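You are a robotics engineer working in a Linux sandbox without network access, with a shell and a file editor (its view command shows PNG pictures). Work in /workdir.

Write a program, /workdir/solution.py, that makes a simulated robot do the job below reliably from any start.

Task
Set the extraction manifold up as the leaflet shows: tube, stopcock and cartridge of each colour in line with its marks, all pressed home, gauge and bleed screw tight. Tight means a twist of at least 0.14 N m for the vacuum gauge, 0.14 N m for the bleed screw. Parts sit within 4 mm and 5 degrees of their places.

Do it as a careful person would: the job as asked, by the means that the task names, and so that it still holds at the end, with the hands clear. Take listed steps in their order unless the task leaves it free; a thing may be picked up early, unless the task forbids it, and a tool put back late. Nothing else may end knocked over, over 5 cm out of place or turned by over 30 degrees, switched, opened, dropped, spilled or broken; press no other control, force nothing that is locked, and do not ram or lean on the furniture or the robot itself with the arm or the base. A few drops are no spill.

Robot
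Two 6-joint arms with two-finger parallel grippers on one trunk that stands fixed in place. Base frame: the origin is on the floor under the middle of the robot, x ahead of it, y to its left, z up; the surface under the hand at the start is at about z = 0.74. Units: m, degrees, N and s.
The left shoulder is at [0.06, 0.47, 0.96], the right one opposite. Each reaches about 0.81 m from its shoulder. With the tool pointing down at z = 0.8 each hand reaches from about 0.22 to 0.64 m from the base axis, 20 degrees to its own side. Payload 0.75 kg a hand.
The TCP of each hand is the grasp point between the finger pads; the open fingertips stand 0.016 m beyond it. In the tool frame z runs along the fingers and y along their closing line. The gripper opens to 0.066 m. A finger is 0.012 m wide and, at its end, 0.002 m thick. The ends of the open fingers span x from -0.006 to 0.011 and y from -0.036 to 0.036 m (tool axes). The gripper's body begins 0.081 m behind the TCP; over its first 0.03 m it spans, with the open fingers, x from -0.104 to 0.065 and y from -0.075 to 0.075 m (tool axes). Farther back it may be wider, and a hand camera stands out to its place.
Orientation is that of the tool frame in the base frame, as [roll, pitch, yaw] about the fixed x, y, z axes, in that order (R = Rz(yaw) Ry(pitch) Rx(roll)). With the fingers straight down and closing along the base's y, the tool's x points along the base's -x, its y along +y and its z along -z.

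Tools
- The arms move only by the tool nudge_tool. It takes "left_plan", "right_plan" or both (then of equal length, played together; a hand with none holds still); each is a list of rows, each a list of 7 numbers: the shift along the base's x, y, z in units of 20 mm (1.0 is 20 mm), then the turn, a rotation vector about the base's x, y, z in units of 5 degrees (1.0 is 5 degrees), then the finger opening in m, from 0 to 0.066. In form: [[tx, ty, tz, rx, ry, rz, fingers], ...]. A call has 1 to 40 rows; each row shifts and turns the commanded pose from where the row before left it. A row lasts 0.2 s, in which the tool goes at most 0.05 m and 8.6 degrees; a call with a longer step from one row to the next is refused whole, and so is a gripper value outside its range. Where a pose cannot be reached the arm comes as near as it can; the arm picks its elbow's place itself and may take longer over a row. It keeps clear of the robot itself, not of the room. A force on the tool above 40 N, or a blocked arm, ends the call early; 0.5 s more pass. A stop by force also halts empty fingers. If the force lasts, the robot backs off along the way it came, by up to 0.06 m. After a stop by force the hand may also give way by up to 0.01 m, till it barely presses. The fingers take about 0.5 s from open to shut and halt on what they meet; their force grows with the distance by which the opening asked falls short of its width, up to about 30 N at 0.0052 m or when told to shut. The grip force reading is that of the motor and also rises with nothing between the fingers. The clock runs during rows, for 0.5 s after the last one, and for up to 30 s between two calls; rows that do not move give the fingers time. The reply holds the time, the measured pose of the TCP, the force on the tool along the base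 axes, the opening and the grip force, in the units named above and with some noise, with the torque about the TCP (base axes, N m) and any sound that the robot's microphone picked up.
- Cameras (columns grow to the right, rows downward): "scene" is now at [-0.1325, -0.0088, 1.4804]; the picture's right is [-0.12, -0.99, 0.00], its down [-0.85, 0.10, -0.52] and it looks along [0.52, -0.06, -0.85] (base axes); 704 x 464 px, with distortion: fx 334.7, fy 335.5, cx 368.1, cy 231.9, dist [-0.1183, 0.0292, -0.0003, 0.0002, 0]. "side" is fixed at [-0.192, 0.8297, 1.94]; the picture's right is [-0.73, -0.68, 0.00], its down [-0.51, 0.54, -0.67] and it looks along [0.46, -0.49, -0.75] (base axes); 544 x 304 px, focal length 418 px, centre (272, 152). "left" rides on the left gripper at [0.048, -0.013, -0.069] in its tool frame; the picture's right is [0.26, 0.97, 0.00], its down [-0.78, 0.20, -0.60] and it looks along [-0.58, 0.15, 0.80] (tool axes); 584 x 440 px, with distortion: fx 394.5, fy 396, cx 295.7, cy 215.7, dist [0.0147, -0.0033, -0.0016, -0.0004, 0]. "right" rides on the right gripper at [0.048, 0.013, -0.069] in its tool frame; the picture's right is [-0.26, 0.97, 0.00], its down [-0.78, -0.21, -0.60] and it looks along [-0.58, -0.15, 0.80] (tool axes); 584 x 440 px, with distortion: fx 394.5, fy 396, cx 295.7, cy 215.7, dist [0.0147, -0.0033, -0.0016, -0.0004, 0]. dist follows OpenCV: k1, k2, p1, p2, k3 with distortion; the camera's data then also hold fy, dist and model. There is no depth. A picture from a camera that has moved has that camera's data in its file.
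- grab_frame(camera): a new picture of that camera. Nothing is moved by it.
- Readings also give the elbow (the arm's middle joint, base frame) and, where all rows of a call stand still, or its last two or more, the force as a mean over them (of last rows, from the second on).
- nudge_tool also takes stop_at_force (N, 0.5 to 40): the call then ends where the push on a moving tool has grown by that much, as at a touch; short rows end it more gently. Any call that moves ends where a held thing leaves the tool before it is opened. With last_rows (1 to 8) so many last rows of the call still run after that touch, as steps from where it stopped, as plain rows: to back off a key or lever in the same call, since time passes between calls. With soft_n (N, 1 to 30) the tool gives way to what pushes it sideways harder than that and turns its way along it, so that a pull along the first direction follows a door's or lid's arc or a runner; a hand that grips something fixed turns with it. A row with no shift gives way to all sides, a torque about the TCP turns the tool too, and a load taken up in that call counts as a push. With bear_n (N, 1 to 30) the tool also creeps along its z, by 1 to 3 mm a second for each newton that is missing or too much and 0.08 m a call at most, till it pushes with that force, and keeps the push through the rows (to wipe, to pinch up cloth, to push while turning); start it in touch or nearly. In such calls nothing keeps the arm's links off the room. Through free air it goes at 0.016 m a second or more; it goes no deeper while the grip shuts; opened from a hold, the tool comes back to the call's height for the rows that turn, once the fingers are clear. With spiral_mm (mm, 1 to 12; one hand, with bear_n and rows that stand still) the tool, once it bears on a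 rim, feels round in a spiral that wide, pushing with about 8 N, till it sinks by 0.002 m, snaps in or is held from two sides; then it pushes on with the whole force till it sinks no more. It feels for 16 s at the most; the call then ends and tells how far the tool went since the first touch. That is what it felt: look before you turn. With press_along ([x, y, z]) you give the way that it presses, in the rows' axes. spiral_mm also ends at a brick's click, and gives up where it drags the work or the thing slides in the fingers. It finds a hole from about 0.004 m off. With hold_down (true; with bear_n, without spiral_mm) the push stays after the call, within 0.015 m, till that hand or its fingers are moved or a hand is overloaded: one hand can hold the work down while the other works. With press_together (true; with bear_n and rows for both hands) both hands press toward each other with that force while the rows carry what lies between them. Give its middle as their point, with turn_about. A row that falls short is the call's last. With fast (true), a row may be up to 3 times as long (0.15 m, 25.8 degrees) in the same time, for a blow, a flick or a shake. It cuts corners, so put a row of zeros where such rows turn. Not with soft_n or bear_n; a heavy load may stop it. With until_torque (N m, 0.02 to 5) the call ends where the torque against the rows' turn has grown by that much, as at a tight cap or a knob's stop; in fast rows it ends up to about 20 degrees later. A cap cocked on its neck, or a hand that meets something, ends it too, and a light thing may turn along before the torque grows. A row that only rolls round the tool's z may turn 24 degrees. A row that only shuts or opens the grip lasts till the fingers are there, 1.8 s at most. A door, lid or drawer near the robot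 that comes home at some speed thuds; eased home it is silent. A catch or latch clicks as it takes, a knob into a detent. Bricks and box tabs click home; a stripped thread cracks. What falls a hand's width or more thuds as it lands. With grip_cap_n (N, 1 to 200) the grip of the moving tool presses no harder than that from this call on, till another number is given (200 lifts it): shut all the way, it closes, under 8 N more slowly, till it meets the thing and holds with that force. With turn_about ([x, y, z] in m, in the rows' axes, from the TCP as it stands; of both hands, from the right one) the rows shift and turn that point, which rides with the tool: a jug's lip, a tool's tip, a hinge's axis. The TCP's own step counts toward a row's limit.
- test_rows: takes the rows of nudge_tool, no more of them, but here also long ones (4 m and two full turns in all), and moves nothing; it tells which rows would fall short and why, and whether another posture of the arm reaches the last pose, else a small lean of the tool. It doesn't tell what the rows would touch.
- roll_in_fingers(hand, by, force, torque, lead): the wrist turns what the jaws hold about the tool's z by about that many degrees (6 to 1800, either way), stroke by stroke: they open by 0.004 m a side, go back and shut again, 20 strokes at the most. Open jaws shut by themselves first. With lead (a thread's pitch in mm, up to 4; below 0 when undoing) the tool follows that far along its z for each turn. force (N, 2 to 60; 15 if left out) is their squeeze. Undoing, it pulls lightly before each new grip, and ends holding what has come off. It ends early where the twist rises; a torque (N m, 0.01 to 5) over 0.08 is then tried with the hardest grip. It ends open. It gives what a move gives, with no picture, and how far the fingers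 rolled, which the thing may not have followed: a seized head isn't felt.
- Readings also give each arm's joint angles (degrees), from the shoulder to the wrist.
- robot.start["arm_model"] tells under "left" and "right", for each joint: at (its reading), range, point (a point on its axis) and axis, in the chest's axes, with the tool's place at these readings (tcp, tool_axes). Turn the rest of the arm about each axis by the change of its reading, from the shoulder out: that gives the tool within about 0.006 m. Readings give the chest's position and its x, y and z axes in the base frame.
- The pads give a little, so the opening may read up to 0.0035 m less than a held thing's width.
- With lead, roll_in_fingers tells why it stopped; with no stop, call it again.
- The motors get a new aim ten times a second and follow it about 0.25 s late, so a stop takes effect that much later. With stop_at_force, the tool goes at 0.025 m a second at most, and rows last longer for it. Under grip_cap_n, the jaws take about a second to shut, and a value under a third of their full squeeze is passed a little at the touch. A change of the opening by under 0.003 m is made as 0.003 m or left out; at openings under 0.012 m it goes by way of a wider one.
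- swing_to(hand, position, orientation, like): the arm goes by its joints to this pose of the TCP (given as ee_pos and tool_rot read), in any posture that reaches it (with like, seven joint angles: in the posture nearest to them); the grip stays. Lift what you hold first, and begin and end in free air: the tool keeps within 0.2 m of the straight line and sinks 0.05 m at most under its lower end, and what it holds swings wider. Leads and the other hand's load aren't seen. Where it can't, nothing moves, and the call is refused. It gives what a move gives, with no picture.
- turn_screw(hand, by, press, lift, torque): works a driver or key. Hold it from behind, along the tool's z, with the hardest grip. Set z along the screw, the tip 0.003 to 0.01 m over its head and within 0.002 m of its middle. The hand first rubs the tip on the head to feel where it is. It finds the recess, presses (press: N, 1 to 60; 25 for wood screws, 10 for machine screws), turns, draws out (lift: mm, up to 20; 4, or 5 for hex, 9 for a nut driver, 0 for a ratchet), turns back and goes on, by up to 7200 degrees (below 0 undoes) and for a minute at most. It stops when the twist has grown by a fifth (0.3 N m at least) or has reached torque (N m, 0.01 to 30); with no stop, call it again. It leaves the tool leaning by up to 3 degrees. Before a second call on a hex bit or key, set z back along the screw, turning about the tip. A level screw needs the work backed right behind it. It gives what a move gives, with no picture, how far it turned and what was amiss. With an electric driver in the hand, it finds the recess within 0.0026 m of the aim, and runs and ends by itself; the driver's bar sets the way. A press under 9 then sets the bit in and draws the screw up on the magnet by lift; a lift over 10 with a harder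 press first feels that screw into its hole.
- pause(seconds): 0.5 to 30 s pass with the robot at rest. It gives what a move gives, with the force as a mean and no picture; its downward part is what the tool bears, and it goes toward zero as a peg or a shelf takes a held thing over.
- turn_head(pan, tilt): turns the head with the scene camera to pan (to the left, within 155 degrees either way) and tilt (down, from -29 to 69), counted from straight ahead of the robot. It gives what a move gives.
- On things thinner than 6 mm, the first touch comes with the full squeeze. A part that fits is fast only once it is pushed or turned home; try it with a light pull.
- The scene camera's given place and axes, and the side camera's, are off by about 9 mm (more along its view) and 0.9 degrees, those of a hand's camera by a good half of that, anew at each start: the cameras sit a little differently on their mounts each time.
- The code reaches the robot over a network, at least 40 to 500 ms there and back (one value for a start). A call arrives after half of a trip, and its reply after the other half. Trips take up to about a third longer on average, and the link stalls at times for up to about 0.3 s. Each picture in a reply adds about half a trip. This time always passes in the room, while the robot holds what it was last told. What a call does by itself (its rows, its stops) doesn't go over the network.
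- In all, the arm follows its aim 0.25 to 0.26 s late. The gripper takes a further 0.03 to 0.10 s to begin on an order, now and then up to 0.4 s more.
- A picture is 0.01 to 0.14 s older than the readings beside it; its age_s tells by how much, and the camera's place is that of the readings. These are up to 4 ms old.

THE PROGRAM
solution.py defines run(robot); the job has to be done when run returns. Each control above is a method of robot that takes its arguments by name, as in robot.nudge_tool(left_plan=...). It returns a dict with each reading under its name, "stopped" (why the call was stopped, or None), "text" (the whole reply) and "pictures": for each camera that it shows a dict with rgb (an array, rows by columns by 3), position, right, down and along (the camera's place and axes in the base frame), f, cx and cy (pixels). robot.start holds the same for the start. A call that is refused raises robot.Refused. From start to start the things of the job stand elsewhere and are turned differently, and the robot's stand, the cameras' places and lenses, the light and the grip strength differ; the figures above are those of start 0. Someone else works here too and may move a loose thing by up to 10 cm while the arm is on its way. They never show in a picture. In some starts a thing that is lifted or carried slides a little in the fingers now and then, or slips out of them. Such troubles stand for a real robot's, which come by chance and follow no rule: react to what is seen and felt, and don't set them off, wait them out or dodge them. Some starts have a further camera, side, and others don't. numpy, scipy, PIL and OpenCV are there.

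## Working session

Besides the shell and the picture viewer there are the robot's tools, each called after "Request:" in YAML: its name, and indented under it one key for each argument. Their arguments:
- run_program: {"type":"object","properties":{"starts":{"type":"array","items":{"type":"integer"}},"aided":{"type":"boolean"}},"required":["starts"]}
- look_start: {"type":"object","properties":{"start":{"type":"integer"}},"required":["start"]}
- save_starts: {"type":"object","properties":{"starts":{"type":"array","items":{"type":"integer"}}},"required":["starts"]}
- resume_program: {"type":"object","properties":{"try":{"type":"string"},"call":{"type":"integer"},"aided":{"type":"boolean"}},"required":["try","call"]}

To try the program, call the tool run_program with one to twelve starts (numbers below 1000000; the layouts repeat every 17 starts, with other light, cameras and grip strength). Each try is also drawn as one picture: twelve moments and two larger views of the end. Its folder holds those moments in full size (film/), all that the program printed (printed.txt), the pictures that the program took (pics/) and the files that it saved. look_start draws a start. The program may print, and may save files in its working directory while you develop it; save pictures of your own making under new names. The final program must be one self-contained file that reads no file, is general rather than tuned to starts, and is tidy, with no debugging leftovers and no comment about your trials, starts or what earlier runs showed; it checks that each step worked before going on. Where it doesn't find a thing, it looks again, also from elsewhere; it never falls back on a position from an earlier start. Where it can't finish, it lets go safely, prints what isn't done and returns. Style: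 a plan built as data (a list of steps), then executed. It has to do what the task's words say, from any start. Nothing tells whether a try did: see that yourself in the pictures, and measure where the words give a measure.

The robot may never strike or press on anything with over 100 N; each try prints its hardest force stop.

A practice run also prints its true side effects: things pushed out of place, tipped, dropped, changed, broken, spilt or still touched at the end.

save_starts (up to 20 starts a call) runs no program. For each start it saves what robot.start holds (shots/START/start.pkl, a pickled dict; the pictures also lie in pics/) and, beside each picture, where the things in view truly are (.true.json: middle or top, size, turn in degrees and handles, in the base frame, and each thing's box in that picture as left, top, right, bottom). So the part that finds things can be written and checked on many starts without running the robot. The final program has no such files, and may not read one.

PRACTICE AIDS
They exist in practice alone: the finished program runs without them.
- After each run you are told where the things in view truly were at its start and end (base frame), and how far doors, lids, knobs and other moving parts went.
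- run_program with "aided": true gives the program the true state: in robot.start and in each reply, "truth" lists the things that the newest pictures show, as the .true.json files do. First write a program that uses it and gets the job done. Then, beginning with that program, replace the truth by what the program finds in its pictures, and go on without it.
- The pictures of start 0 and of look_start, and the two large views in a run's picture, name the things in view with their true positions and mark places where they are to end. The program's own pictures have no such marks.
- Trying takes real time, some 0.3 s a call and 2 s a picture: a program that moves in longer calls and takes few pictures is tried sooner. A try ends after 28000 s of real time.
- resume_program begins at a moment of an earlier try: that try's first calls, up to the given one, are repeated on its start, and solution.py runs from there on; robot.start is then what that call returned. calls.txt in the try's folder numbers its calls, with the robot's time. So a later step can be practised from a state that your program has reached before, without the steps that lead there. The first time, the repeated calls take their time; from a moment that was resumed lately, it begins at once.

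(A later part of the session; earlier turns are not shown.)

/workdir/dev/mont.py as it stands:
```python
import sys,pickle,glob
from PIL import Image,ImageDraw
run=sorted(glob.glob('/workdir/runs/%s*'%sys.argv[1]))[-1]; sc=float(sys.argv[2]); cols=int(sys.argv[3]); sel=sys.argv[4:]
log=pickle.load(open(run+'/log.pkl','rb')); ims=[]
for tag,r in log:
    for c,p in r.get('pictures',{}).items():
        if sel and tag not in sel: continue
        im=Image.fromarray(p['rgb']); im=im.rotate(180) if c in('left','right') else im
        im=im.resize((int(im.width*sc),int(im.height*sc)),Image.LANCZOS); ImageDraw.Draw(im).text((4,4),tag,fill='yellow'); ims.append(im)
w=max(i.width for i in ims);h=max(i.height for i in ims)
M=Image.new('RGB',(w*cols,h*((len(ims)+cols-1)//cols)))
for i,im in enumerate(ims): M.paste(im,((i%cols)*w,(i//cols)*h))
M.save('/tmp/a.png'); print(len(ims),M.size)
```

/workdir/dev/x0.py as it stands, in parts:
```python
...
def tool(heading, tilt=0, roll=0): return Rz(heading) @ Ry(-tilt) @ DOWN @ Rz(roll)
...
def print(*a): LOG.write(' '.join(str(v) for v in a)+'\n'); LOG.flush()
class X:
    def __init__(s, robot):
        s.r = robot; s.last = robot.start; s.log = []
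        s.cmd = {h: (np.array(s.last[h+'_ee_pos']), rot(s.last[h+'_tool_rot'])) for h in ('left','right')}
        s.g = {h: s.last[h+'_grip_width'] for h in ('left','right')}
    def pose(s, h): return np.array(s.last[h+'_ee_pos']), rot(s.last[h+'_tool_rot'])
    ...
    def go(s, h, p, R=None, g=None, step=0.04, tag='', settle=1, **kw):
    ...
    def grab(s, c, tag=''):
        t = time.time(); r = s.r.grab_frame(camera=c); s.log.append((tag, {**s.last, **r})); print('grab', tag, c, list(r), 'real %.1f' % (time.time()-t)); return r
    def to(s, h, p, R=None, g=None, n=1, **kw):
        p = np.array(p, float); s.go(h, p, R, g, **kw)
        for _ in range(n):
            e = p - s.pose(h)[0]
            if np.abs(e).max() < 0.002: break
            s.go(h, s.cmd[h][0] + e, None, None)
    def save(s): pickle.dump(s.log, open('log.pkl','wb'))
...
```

```bash
cd /workdir/dev && grep -v '^grab' ../runs/006_start0/log.txt | sed "s/'name': 'manifold tank', //; s/'size[^]]*\],//; s/, 'box.*//; s/clock.*//" ; python3 mont.py 006 0.8 4 above down shut up;  python3 - <<'EOF'
import pickle
log=pickle.load(open('/workdir/runs/006_start0/log.pkl','rb'))
names=set()
for t,r in log:
    for th in r.get('truth',[]):
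        if th['name'] not in names and ('gauge' in th['name'] or 'bleed' in th['name']): names.add(th['name']); print(t,th)
EOF
```

```text
above right cmd [ 0.3922 -0.0567  0.95  ] err mm [-0.4267 -1.7175  0.3   ] deg [ 0.22  1.18 -0.5 ] F [-8.2, -10.5, -2.2] w 0.066 0.2 
 right cmd [ 0.3922 -0.0567  0.87  ] err mm [ 0.6733 -0.0175  3.9   ] deg [0.65 0.86 0.  ] F [1.1, 1.4, 3.8] w 0.066 0.1 
 right cmd [ 0.3916 -0.0567  0.8661] err mm [ 0.4467 -1.135   2.5   ] deg [ 0.55  0.89 -0.1 ] F [2.2, 3.4, 4.1] w 0.066 0.2 
 right cmd [ 0.3922 -0.0567  0.825 ] err mm [0.7733 0.2825 4.7   ] deg [ 0.62  0.77 -0.1 ] F [1.7, 3.2, 3.7] w 0.066 0.1 
 right cmd [ 0.3915 -0.057   0.8203] err mm [ 1.0467 -0.135   3.4   ] deg [ 0.62  0.77 -0.1 ] F [2.7, 2.3, 3.2] w 0.066 0.0 
[0.8, 1.7, 3.3]
 right cmd [ 0.3915 -0.057   0.8203] err mm [-1.6533  0.965   2.1   ] deg [0.54 0.89 1.  ] F [-3.8, -4.0, 4.3] w 0.006 30.0 
{'centre': [0.427, -0.066, 0.787],  'yaw': -105.0, 'tilt': 0, 'foot_top_z': [0.74, 0.835]}
 right cmd [ 0.3915 -0.057   0.8303] err mm [-2.6533  0.165  -8.    ] deg [0.32 1.26 1.3 ] F [-0.7, -0.3, -4.3] w 0.006 29.7 
{'centre': [0.426, -0.067, 0.788],  'yaw': -105.0, 'tilt': 0, 'foot_top_z': [0.74, 0.835]}
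 right cmd [ 0.3915 -0.057   0.8403] err mm [ -4.5533  -2.635  -15.9   ] deg [-0.65  1.92  1.38] F [-3.5, -4.1, -8.5] w 0.006 30.3 
{'centre': [0.424, -0.07, 0.788],  'yaw': -106.0, 'tilt': 1, 'foot_top_z': [0.74, 0.837]}
 right cmd [ 0.3915 -0.057   0.8503] err mm [ -6.4533  -4.935  -24.5   ] deg [-1.42  2.53  1.26] F [1.4, 2.5, -10.5] w 0.0058 29.8 
{'centre': [0.421, -0.073, 0.789],  'yaw': -106.0, 'tilt': 2, 'foot_top_z': [0.74, 0.838]}
 right cmd [ 0.3915 -0.057   0.8603] err mm [ -8.8533  -7.235  -30.9   ] deg [-2.21  3.38  0.23] F [-0.8, -1.6, -13.5] w 0.0058 29.6 
{'centre': [0.417, -0.076, 0.792],  'yaw': -108.0, 'tilt': 4, 'foot_top_z': [0.74, 0.843]}
 right cmd [0.3515 0.033  0.8603] err mm [ -3.7533  -6.735  -18.    ] deg [-2.21  2.61 -0.13] F [-12.4, -21.7, -11.2] w 0.006 30.2 
{'centre': [0.379, 0.038, 0.803],  'yaw': -68.0, 'tilt': 7, 'foot_top_z': [0.747, 0.859]}
 right cmd [0.3515 0.033  0.8503] err mm [ -3.0533  -5.335  -13.3   ] deg [-1.77  2.38 -0.22] F [0.7, 1.8, -6.8] w 0.006 30.0 
{'centre': [0.379, 0.039, 0.798],  'yaw': -68.0, 'tilt': 7, 'foot_top_z': [0.741, 0.854]}
 right cmd [0.3515 0.033  0.8403] err mm [ -4.6533  -4.935  -11.8   ] deg [-1.63  2.33 -0.21] F [2.4, 6.7, 0.9] w 0.0058 29.9 
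{'centre': [0.379, 0.039, 0.79],  'yaw': -68.0, 'tilt': 4, 'foot_top_z': [0.74, 0.84]}
 right cmd [0.3515 0.033  0.8303] err mm [-5.8533 -4.235  -3.8   ] deg [-1.27  2.28 -0.4 ] F [1.8, 5.9, 8.2] w 0.006 30.2 
{'centre': [0.379, 0.04, 0.789],  'yaw': -69.0, 'tilt': 3, 'foot_top_z': [0.74, 0.838]}
 right cmd [0.3515 0.033  0.8203] err mm [-6.7533 -2.435   2.6   ] deg [-0.87  2.13 -0.5 ] F [-0.6, 2.8, 12.9] w 0.0062 30.2 
{'centre': [0.379, 0.042, 0.788],  'yaw': -69.0, 'tilt': 0, 'foot_top_z': [0.74, 0.835]}
 right cmd [0.3515 0.033  0.8203] err mm [-2.6533 -1.635   1.3   ] deg [-0.27  1.53  0.01] F [-3.1, -3.8, 2.5] w 0.0402 0.0 
{'centre': [0.379, 0.042, 0.787],  'yaw': -69.0, 'tilt': 0, 'foot_top_z': [0.74, 0.835]}
 right cmd [0.3515 0.033  0.9203] err mm [-0.8533 -0.035  -0.6   ] deg [-0.23  1.44  0.2 ] F [-3.2, -6.1, -0.4] w 0.0402 0.1 
{'centre': [0.379, 0.042, 0.787],  'yaw': -69.0, 'tilt': 0, 'foot_top_z': [0.74, 0.835]}
4 (1868, 352)
 {'name': 'vacuum gauge', 'centre': [0.644, -0.366, 0.767], 'size': [0.04, 0.04, 0.035], 'yaw': -107.0, 'tilt': 0, 'foot_top_z': [0.75, 0.785]}
 {'name': 'bleed screw', 'centre': [0.664, -0.303, 0.764], 'size': [0.026, 0.026, 0.029], 'yaw': -107.0, 'tilt': 0, 'foot_top_z': [0.75, 0.779]}
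```

View /tmp/a.png

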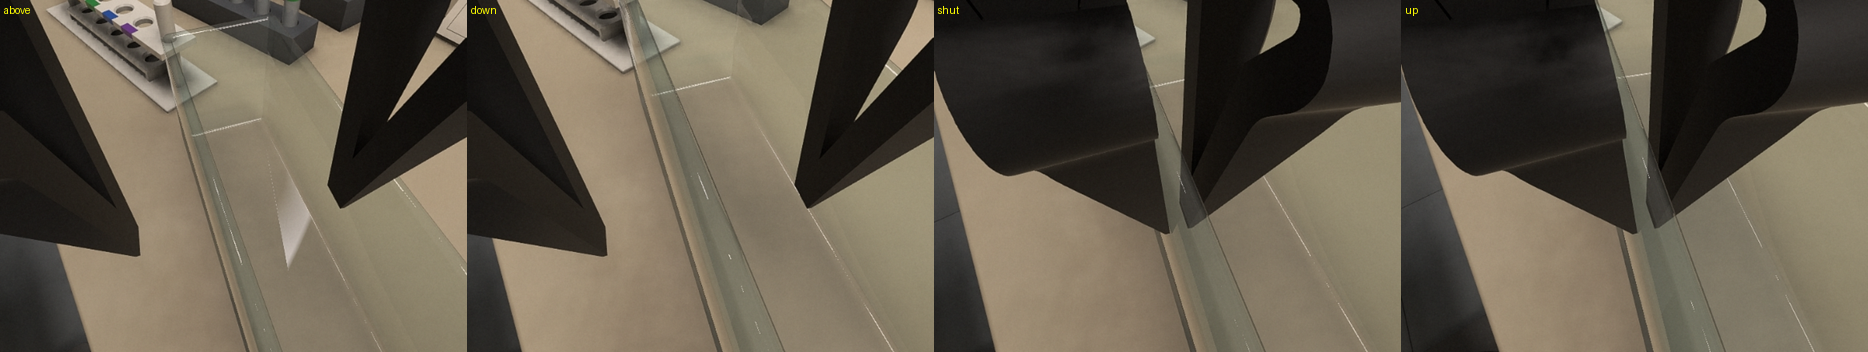

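```bash
cd /workdir/dev
cat > e5.py <<'EOF'
def run(robot):
    x = X(robot); R_='right'; L='left'
    def v(h,p,R,tag,**k):
        x.to(h,p,R,tag=tag,**k); x.grab(h,tag)
    # own fingers against the bare table at several openings
    x.to(R_,[0.36,-0.55,0.85+0.1],tool(-20,0)); x.to(L,[0.36,0.45,0.98],tool(0,0))
    for g in (0.066,0.05,0.04,0.03,0.02,0.012,0.0):
        x.go(L,x.cmd[L][0],g=g,settle=5); x.grab(L,'fl%d'%(g*1000))
        x.go(R_,x.cmd[R_][0],g=g,settle=5); x.grab(R_,'fr%d'%(g*1000))
    x.go(R_,x.cmd[R_][0],g=0.066,settle=3); x.go(L,x.cmd[L][0],g=0.02,settle=3)
    # the left gripper seen by the right camera
    x.to(R_,[0.33,-0.2,1.04],tool(70,30))
    x.to(L,[0.33,0.12,1.0],tool(0,0))
    v(R_,[0.33,-0.04,1.03],tool(80,52),'g0')
    for a in (-45,-90,-135):
        x.to(L,[0.33,0.12,1.0],tool(a,0)); x.grab(R_,'g%d'%a)
    x.to(L,[0.33,0.12,1.0],tool(0,0));x.to(L,[0.33,0.12,1.0],tool(80,0)); x.grab(R_,'g80')
    x.save()
EOF
cat x0.py e5.py > ../solution.py
```

```text
(no output)
```

Request:
run_program:
  starts: [3]

```text
start 3: the program crashed; ended at 0 s after 1 calls; force stops 0; side effects: none; picture: runs/007_start3/film.png
truly, at the start (base frame, m): manifold tank middle [0.423, 0.066, 0.787], turned 169.0 degrees; tube carrier middle [0.314, 0.318, 0.782], turned -91.0 degrees; manifold lid middle [0.345, -0.202, 0.765], turned 80.0 degrees; red collection tube middle [0.409, 0.211, 0.781], turned -92.0 degrees; yellow collection tube middle [0.414, 0.322, 0.781], turned -92.0 degrees; green collection tube middle [0.408, 0.174, 0.781], turned -92.0 degrees; blue collection tube middle [0.412, 0.285, 0.781], turned -92.0 degrees; purple collection tube middle [0.411, 0.248, 0.781], turned -92.0 degrees; red stopcock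 middle [0.473, -0.22, 0.766], turned -88.0 degrees; red cartridge middle [0.547, 0.323, 0.781], turned -102.0 degrees; yellow stopcock middle [0.475, -0.257, 0.766], turned -88.0 degrees; yellow cartridge middle [0.524, 0.214, 0.781], turned -102.0 degrees; green stopcock middle [0.471, -0.146, 0.766], turned -88.0 degrees; green cartridge middle [0.539, 0.287, 0.781], turned -102.0 degrees; blue stopcock middle [0.476, -0.294, 0.766], turned -88.0 degrees; blue cartridge middle [0.555, 0.359, 0.781], turned -102.0 degrees
truly, at the end (base frame, m): manifold tank middle [0.423, 0.066, 0.787], turned 169.0 degrees; tube carrier middle [0.314, 0.318, 0.782], turned -91.0 degrees; manifold lid middle [0.345, -0.202, 0.765], turned 80.0 degrees; red collection tube middle [0.409, 0.211, 0.781], turned -92.0 degrees; yellow collection tube middle [0.414, 0.322, 0.781], turned -92.0 degrees; green collection tube middle [0.408, 0.174, 0.781], turned -92.0 degrees; blue collection tube middle [0.412, 0.285, 0.781], turned -92.0 degrees; purple collection tube middle [0.411, 0.248, 0.781], turned -92.0 degrees; red stopcock middle [0.473, -0.22, 0.766], turned -88.0 degrees; red cartridge middle [0.547, 0.323, 0.781], turned -102.0 degrees; yellow stopcock middle [0.475, -0.257, 0.766], turned -88.0 degrees; yellow cartridge middle [0.524, 0.214, 0.781], turned -102.0 degrees; green stopcock middle [0.471, -0.146, 0.766], turned -88.0 degrees; green cartridge middle [0.539, 0.287, 0.781], turned -102.0 degrees; blue stopcock middle [0.476, -0.294, 0.766], turned -88.0 degrees; blue cartridge middle [0.555, 0.359, 0.781], turned -102.0 degrees
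Traceback (most recent call last):
  File "solution.py", line 72, in run
    x.to(R_,[0.36,-0.55,0.85+0.1],tool(-20,0)); x.to(L,[0.36,0.45,0.98],tool(0,0))
    ~~~~^^^^^^^^^^^^^^^^^^^^^^^^^^^^^^^^^^^^^^
  File "solution.py", line 34, in to
    p = np.array(p, float); s.go(h, p, R, g, **kw)
                            ~~~~^^^^^^^^^^^^^^^^^^
  File "solution.py", line 27, in go
    t = time.time(); r = s.r.nudge_tool(**{h+'_plan': rows}, **kw); s.rec(tag, r)
                         ~~~~~~~~~~~~~~^^^^^^^^^^^^^^^^^^^^^^^^^^^
Refused: 0.0661 is not a number from 0 to 0.066
```

```bash
cd /workdir/dev && sed -i "s/s.g = {h: s.last\[h+'_grip_width'\]/s.g = {h: 0.066/" x0.py && cat x0.py e5.py > ../solution.py
```

```text
(no output)
```

Request:
run_program:
  starts: [3]

```text
start 3: the program ran to its end; ended at 67 s after 54 calls; force stops 0; side effects: none; picture: runs/008_start3/film.png
truly, at the start (base frame, m): manifold tank middle [0.423, 0.066, 0.787], turned 169.0 degrees; tube carrier middle [0.314, 0.318, 0.782], turned -91.0 degrees; manifold lid middle [0.345, -0.202, 0.765], turned 80.0 degrees; red collection tube middle [0.409, 0.211, 0.781], turned -92.0 degrees; yellow collection tube middle [0.414, 0.322, 0.781], turned -92.0 degrees; green collection tube middle [0.408, 0.174, 0.781], turned -92.0 degrees; blue collection tube middle [0.412, 0.285, 0.781], turned -92.0 degrees; purple collection tube middle [0.411, 0.248, 0.781], turned -92.0 degrees; red stopcock middle [0.473, -0.22, 0.766], turned -88.0 degrees; red cartridge middle [0.547, 0.323, 0.781], turned -102.0 degrees; yellow stopcock middle [0.475, -0.257, 0.766], turned -88.0 degrees; yellow cartridge middle [0.524, 0.214, 0.781], turned -102.0 degrees; green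 stopcock middle [0.471, -0.146, 0.766], turned -88.0 degrees; green cartridge middle [0.539, 0.287, 0.781], turned -102.0 degrees; blue stopcock middle [0.476, -0.294, 0.766], turned -88.0 degrees; blue cartridge middle [0.555, 0.359, 0.781], turned -102.0 degrees
truly, at the end (base frame, m): manifold tank middle [0.423, 0.066, 0.787], turned 169.0 degrees; tube carrier middle [0.314, 0.318, 0.782], turned -91.0 degrees; manifold lid middle [0.345, -0.202, 0.765], turned 80.0 degrees; red collection tube middle [0.409, 0.211, 0.781], turned -92.0 degrees; yellow collection tube middle [0.414, 0.322, 0.781], turned -92.0 degrees; green collection tube middle [0.408, 0.174, 0.781], turned -92.0 degrees; blue collection tube middle [0.412, 0.285, 0.781], turned -92.0 degrees; purple collection tube middle [0.411, 0.248, 0.781], turned -92.0 degrees; red stopcock middle [0.473, -0.22, 0.766], turned -88.0 degrees; red cartridge middle [0.547, 0.323, 0.781], turned -102.0 degrees; yellow stopcock middle [0.475, -0.257, 0.766], turned -88.0 degrees; yellow cartridge middle [0.524, 0.214, 0.781], turned -102.0 degrees; green stopcock middle [0.471, -0.146, 0.766], turned -88.0 degrees; green cartridge middle [0.539, 0.287, 0.781], turned -102.0 degrees; blue stopcock middle [0.476, -0.294, 0.766], turned -88.0 degrees; blue cartridge middle [0.555, 0.359, 0.781], turned -102.0 degrees
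```

```bash
cd /workdir/dev && python3 mont.py 008 0.75 4 fr66 fr30 fr12 fr0 fl66 fl30 fl12 g0 g-45 g-90 g-135 g80
```

```text
12 (1752, 990)
```

View /tmp/a.png

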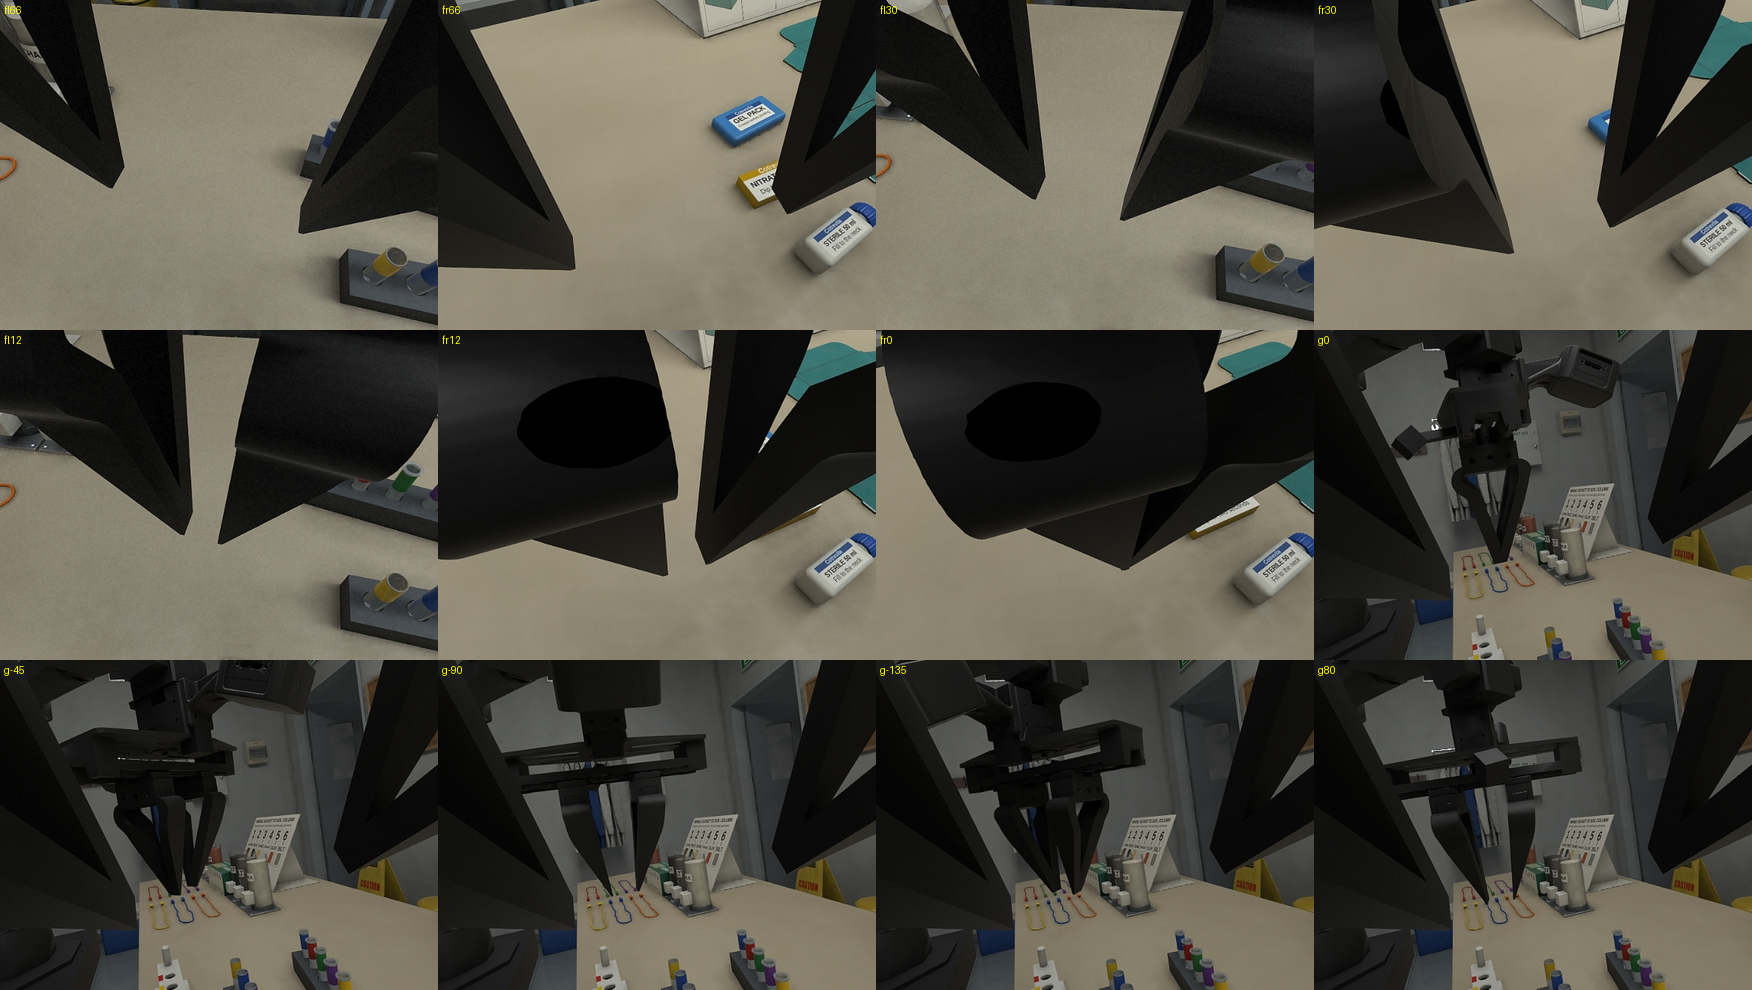

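```bash
cd /workdir/dev && python3 - <<'EOF'
import pickle,numpy as np,cv2
from PIL import Image
from scipy.spatial.transform import Rotation as Rot
log=pickle.load(open('/workdir/runs/008_start3/log.pkl','rb'))
out=[]
for tag,r in log:
    if tag in('g0','g-90','g80') and r.get('pictures'):
        p=r['pictures']['right']; R=Rot.from_euler('xyz',r['left_tool_rot'],degrees=True).as_matrix(); t=np.array(r['left_ee_pos'])
        print(tag,p['f'],p['position'],t,r['left_grip_width'])
        # ortho view in tool plane
        u,v=np.meshgrid(np.arange(-110,110,0.4),np.arange(-170,40,0.4))
        P=np.stack([u,0*u+ (-10 if tag=='g0' else 0),v],-1) if tag=='g0' else np.stack([0*u,u,v],-1)
        W=P.reshape(-1,3)*1e-3@R.T+t
        C=(W-p['position'])@np.array([p['right'],p['down'],p['along']]).T
        uv=cv2.projectPoints(C,np.zeros(3),np.zeros(3),np.array([[p['f'],0,p['cx']],[0,p['fy'],p['cy']],[0,0,1]]),p['dist'])[0].reshape(*u.shape,2).astype('f')
        im=cv2.remap(p['rgb'],uv[...,0],uv[...,1],cv2.INTER_CUBIC); im=(255*(im/255.)**0.45).astype('uint8')
        for k in range(-100,101,20): cv2.line(im,(int((k+110)/.4),0),(int((k+110)/.4),8 if k else 600),(255,255,0),1)
        for k in range(-160,41,20): cv2.line(im,(0,int((k+170)/.4)),(8 if k else 600,int((k+170)/.4)),(255,255,0),1)
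        out.append(im)
Image.fromarray(np.hstack(out)).save('/tmp/a.png')
for tag,r in log:
    if tag[:2] in('fl','fr') and tag[2:] in ('66','12'):
        h='left' if tag[1]=='l' else 'right'; p=r['pictures'][h]; R=Rot.from_euler('xyz',r[h+'_tool_rot'],degrees=True).as_matrix()
        print(tag,r[h+'_grip_width'],p['f'],p['cx'],p['cy'],p['dist'],((p['position']-r[h+'_ee_pos'])@R).round(4),(np.array([p['right'],p['down'],p['along']])@R).round(3).tolist())
EOF
```

```text
g0 394.5 [ 0.3063 -0.1208  1.0365] [0.3305 0.1205 1.0023] 0.02
g-90 394.5 [ 0.3069 -0.1201  1.0373] [0.3294 0.1211 0.9999] 0.02
g80 394.5 [ 0.3078 -0.1196  1.0374] [0.3292 0.1224 0.9961] 0.02
fl66 0.0661 394.5 295.7 215.7 [ 0.0147 -0.0033 -0.0016 -0.0004  0.    ] [ 0.0475 -0.0124 -0.0684] [[0.257, 0.966, 0.001], [-0.775, 0.207, -0.598], [-0.578, 0.153, 0.802]]
fr66 0.0661 394.5 295.7 215.7 [ 0.0147 -0.0033 -0.0016 -0.0004  0.    ] [ 0.048   0.012  -0.0697] [[-0.255, 0.967, 0.0], [-0.776, -0.204, -0.597], [-0.578, -0.152, 0.802]]
fl12 0.0121 394.5 295.7 215.7 [ 0.0147 -0.0033 -0.0016 -0.0004  0.    ] [ 0.0473 -0.0127 -0.0683] [[0.258, 0.966, 0.001], [-0.775, 0.207, -0.597], [-0.577, 0.153, 0.802]]
fr12 0.0121 394.5 295.7 215.7 [ 0.0147 -0.0033 -0.0016 -0.0004  0.    ] [ 0.0479  0.0121 -0.0697] [[-0.254, 0.967, 0.001], [-0.776, -0.204, -0.597], [-0.578, -0.153, 0.802]]
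```

View /tmp/a.png

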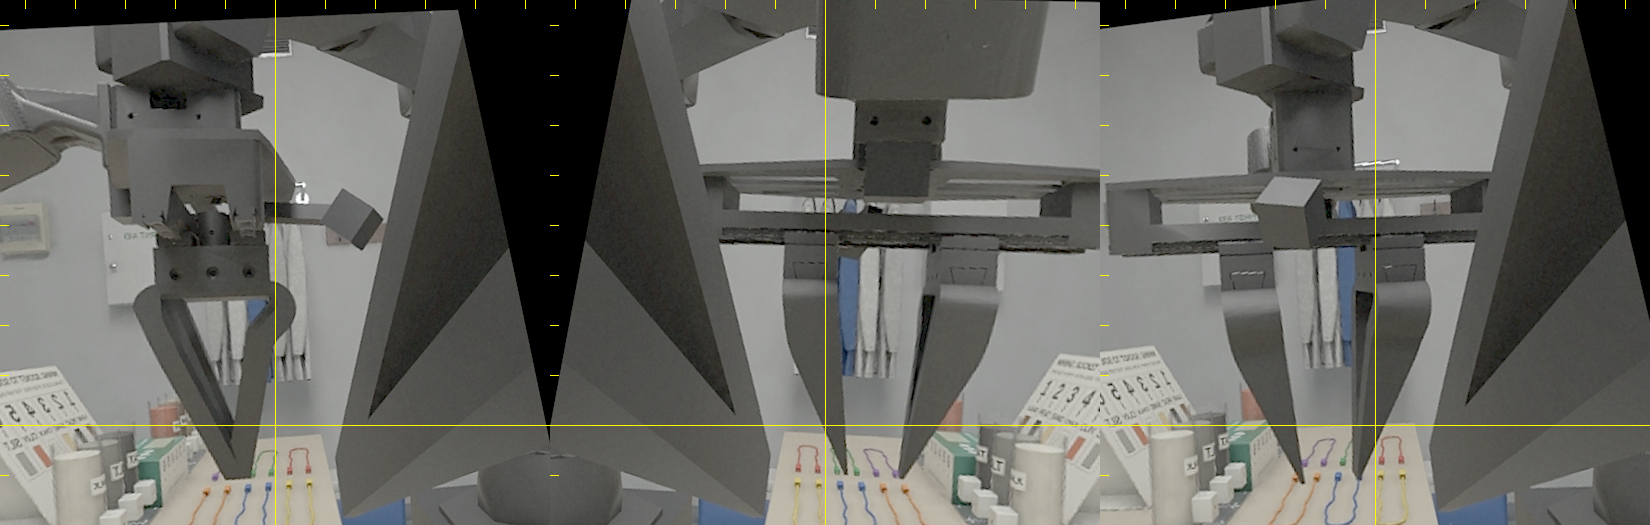

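```bash
cd /workdir/dev && python3 - <<'EOF'
import pickle,numpy as np,cv2
from PIL import Image
log=pickle.load(open('/workdir/runs/005_start0/log.pkl','rb'))
ims=[r['pictures']['right']['rgb'] for t,r in log if t in('tank',) and r.get('pictures')]
for s,c in [(3,'left'),(2,'left')]: ims.append(pickle.load(open(f'/workdir/shots/{s}/start.pkl','rb'))['pictures'][c]['rgb'])
rows=[[],[],[]]
for im in ims:
    im=im[::-1,::-1]; f=cv2.GaussianBlur(im.astype('f'),(0,0),1.0)+8
    g=np.log(f[...,1]/f[...,0]); g=g-np.median(g[f.sum(2)>300])
    rows[0].append(im); rows[1].append(np.repeat(np.clip(60+g*1500,0,255).astype('uint8')[...,None],3,2))
    l=np.log(f.mean(2)); l=l-cv2.GaussianBlur(np.maximum(l,np.median(l)-0.3),(0,0),25); rows[2].append(np.repeat(np.clip(128+l*900,0,255).astype('uint8')[...,None],3,2))
Image.fromarray(np.vstack([np.hstack(r) for r in rows])).save('/tmp/a.png')
EOF
```

```text
(no output)
```

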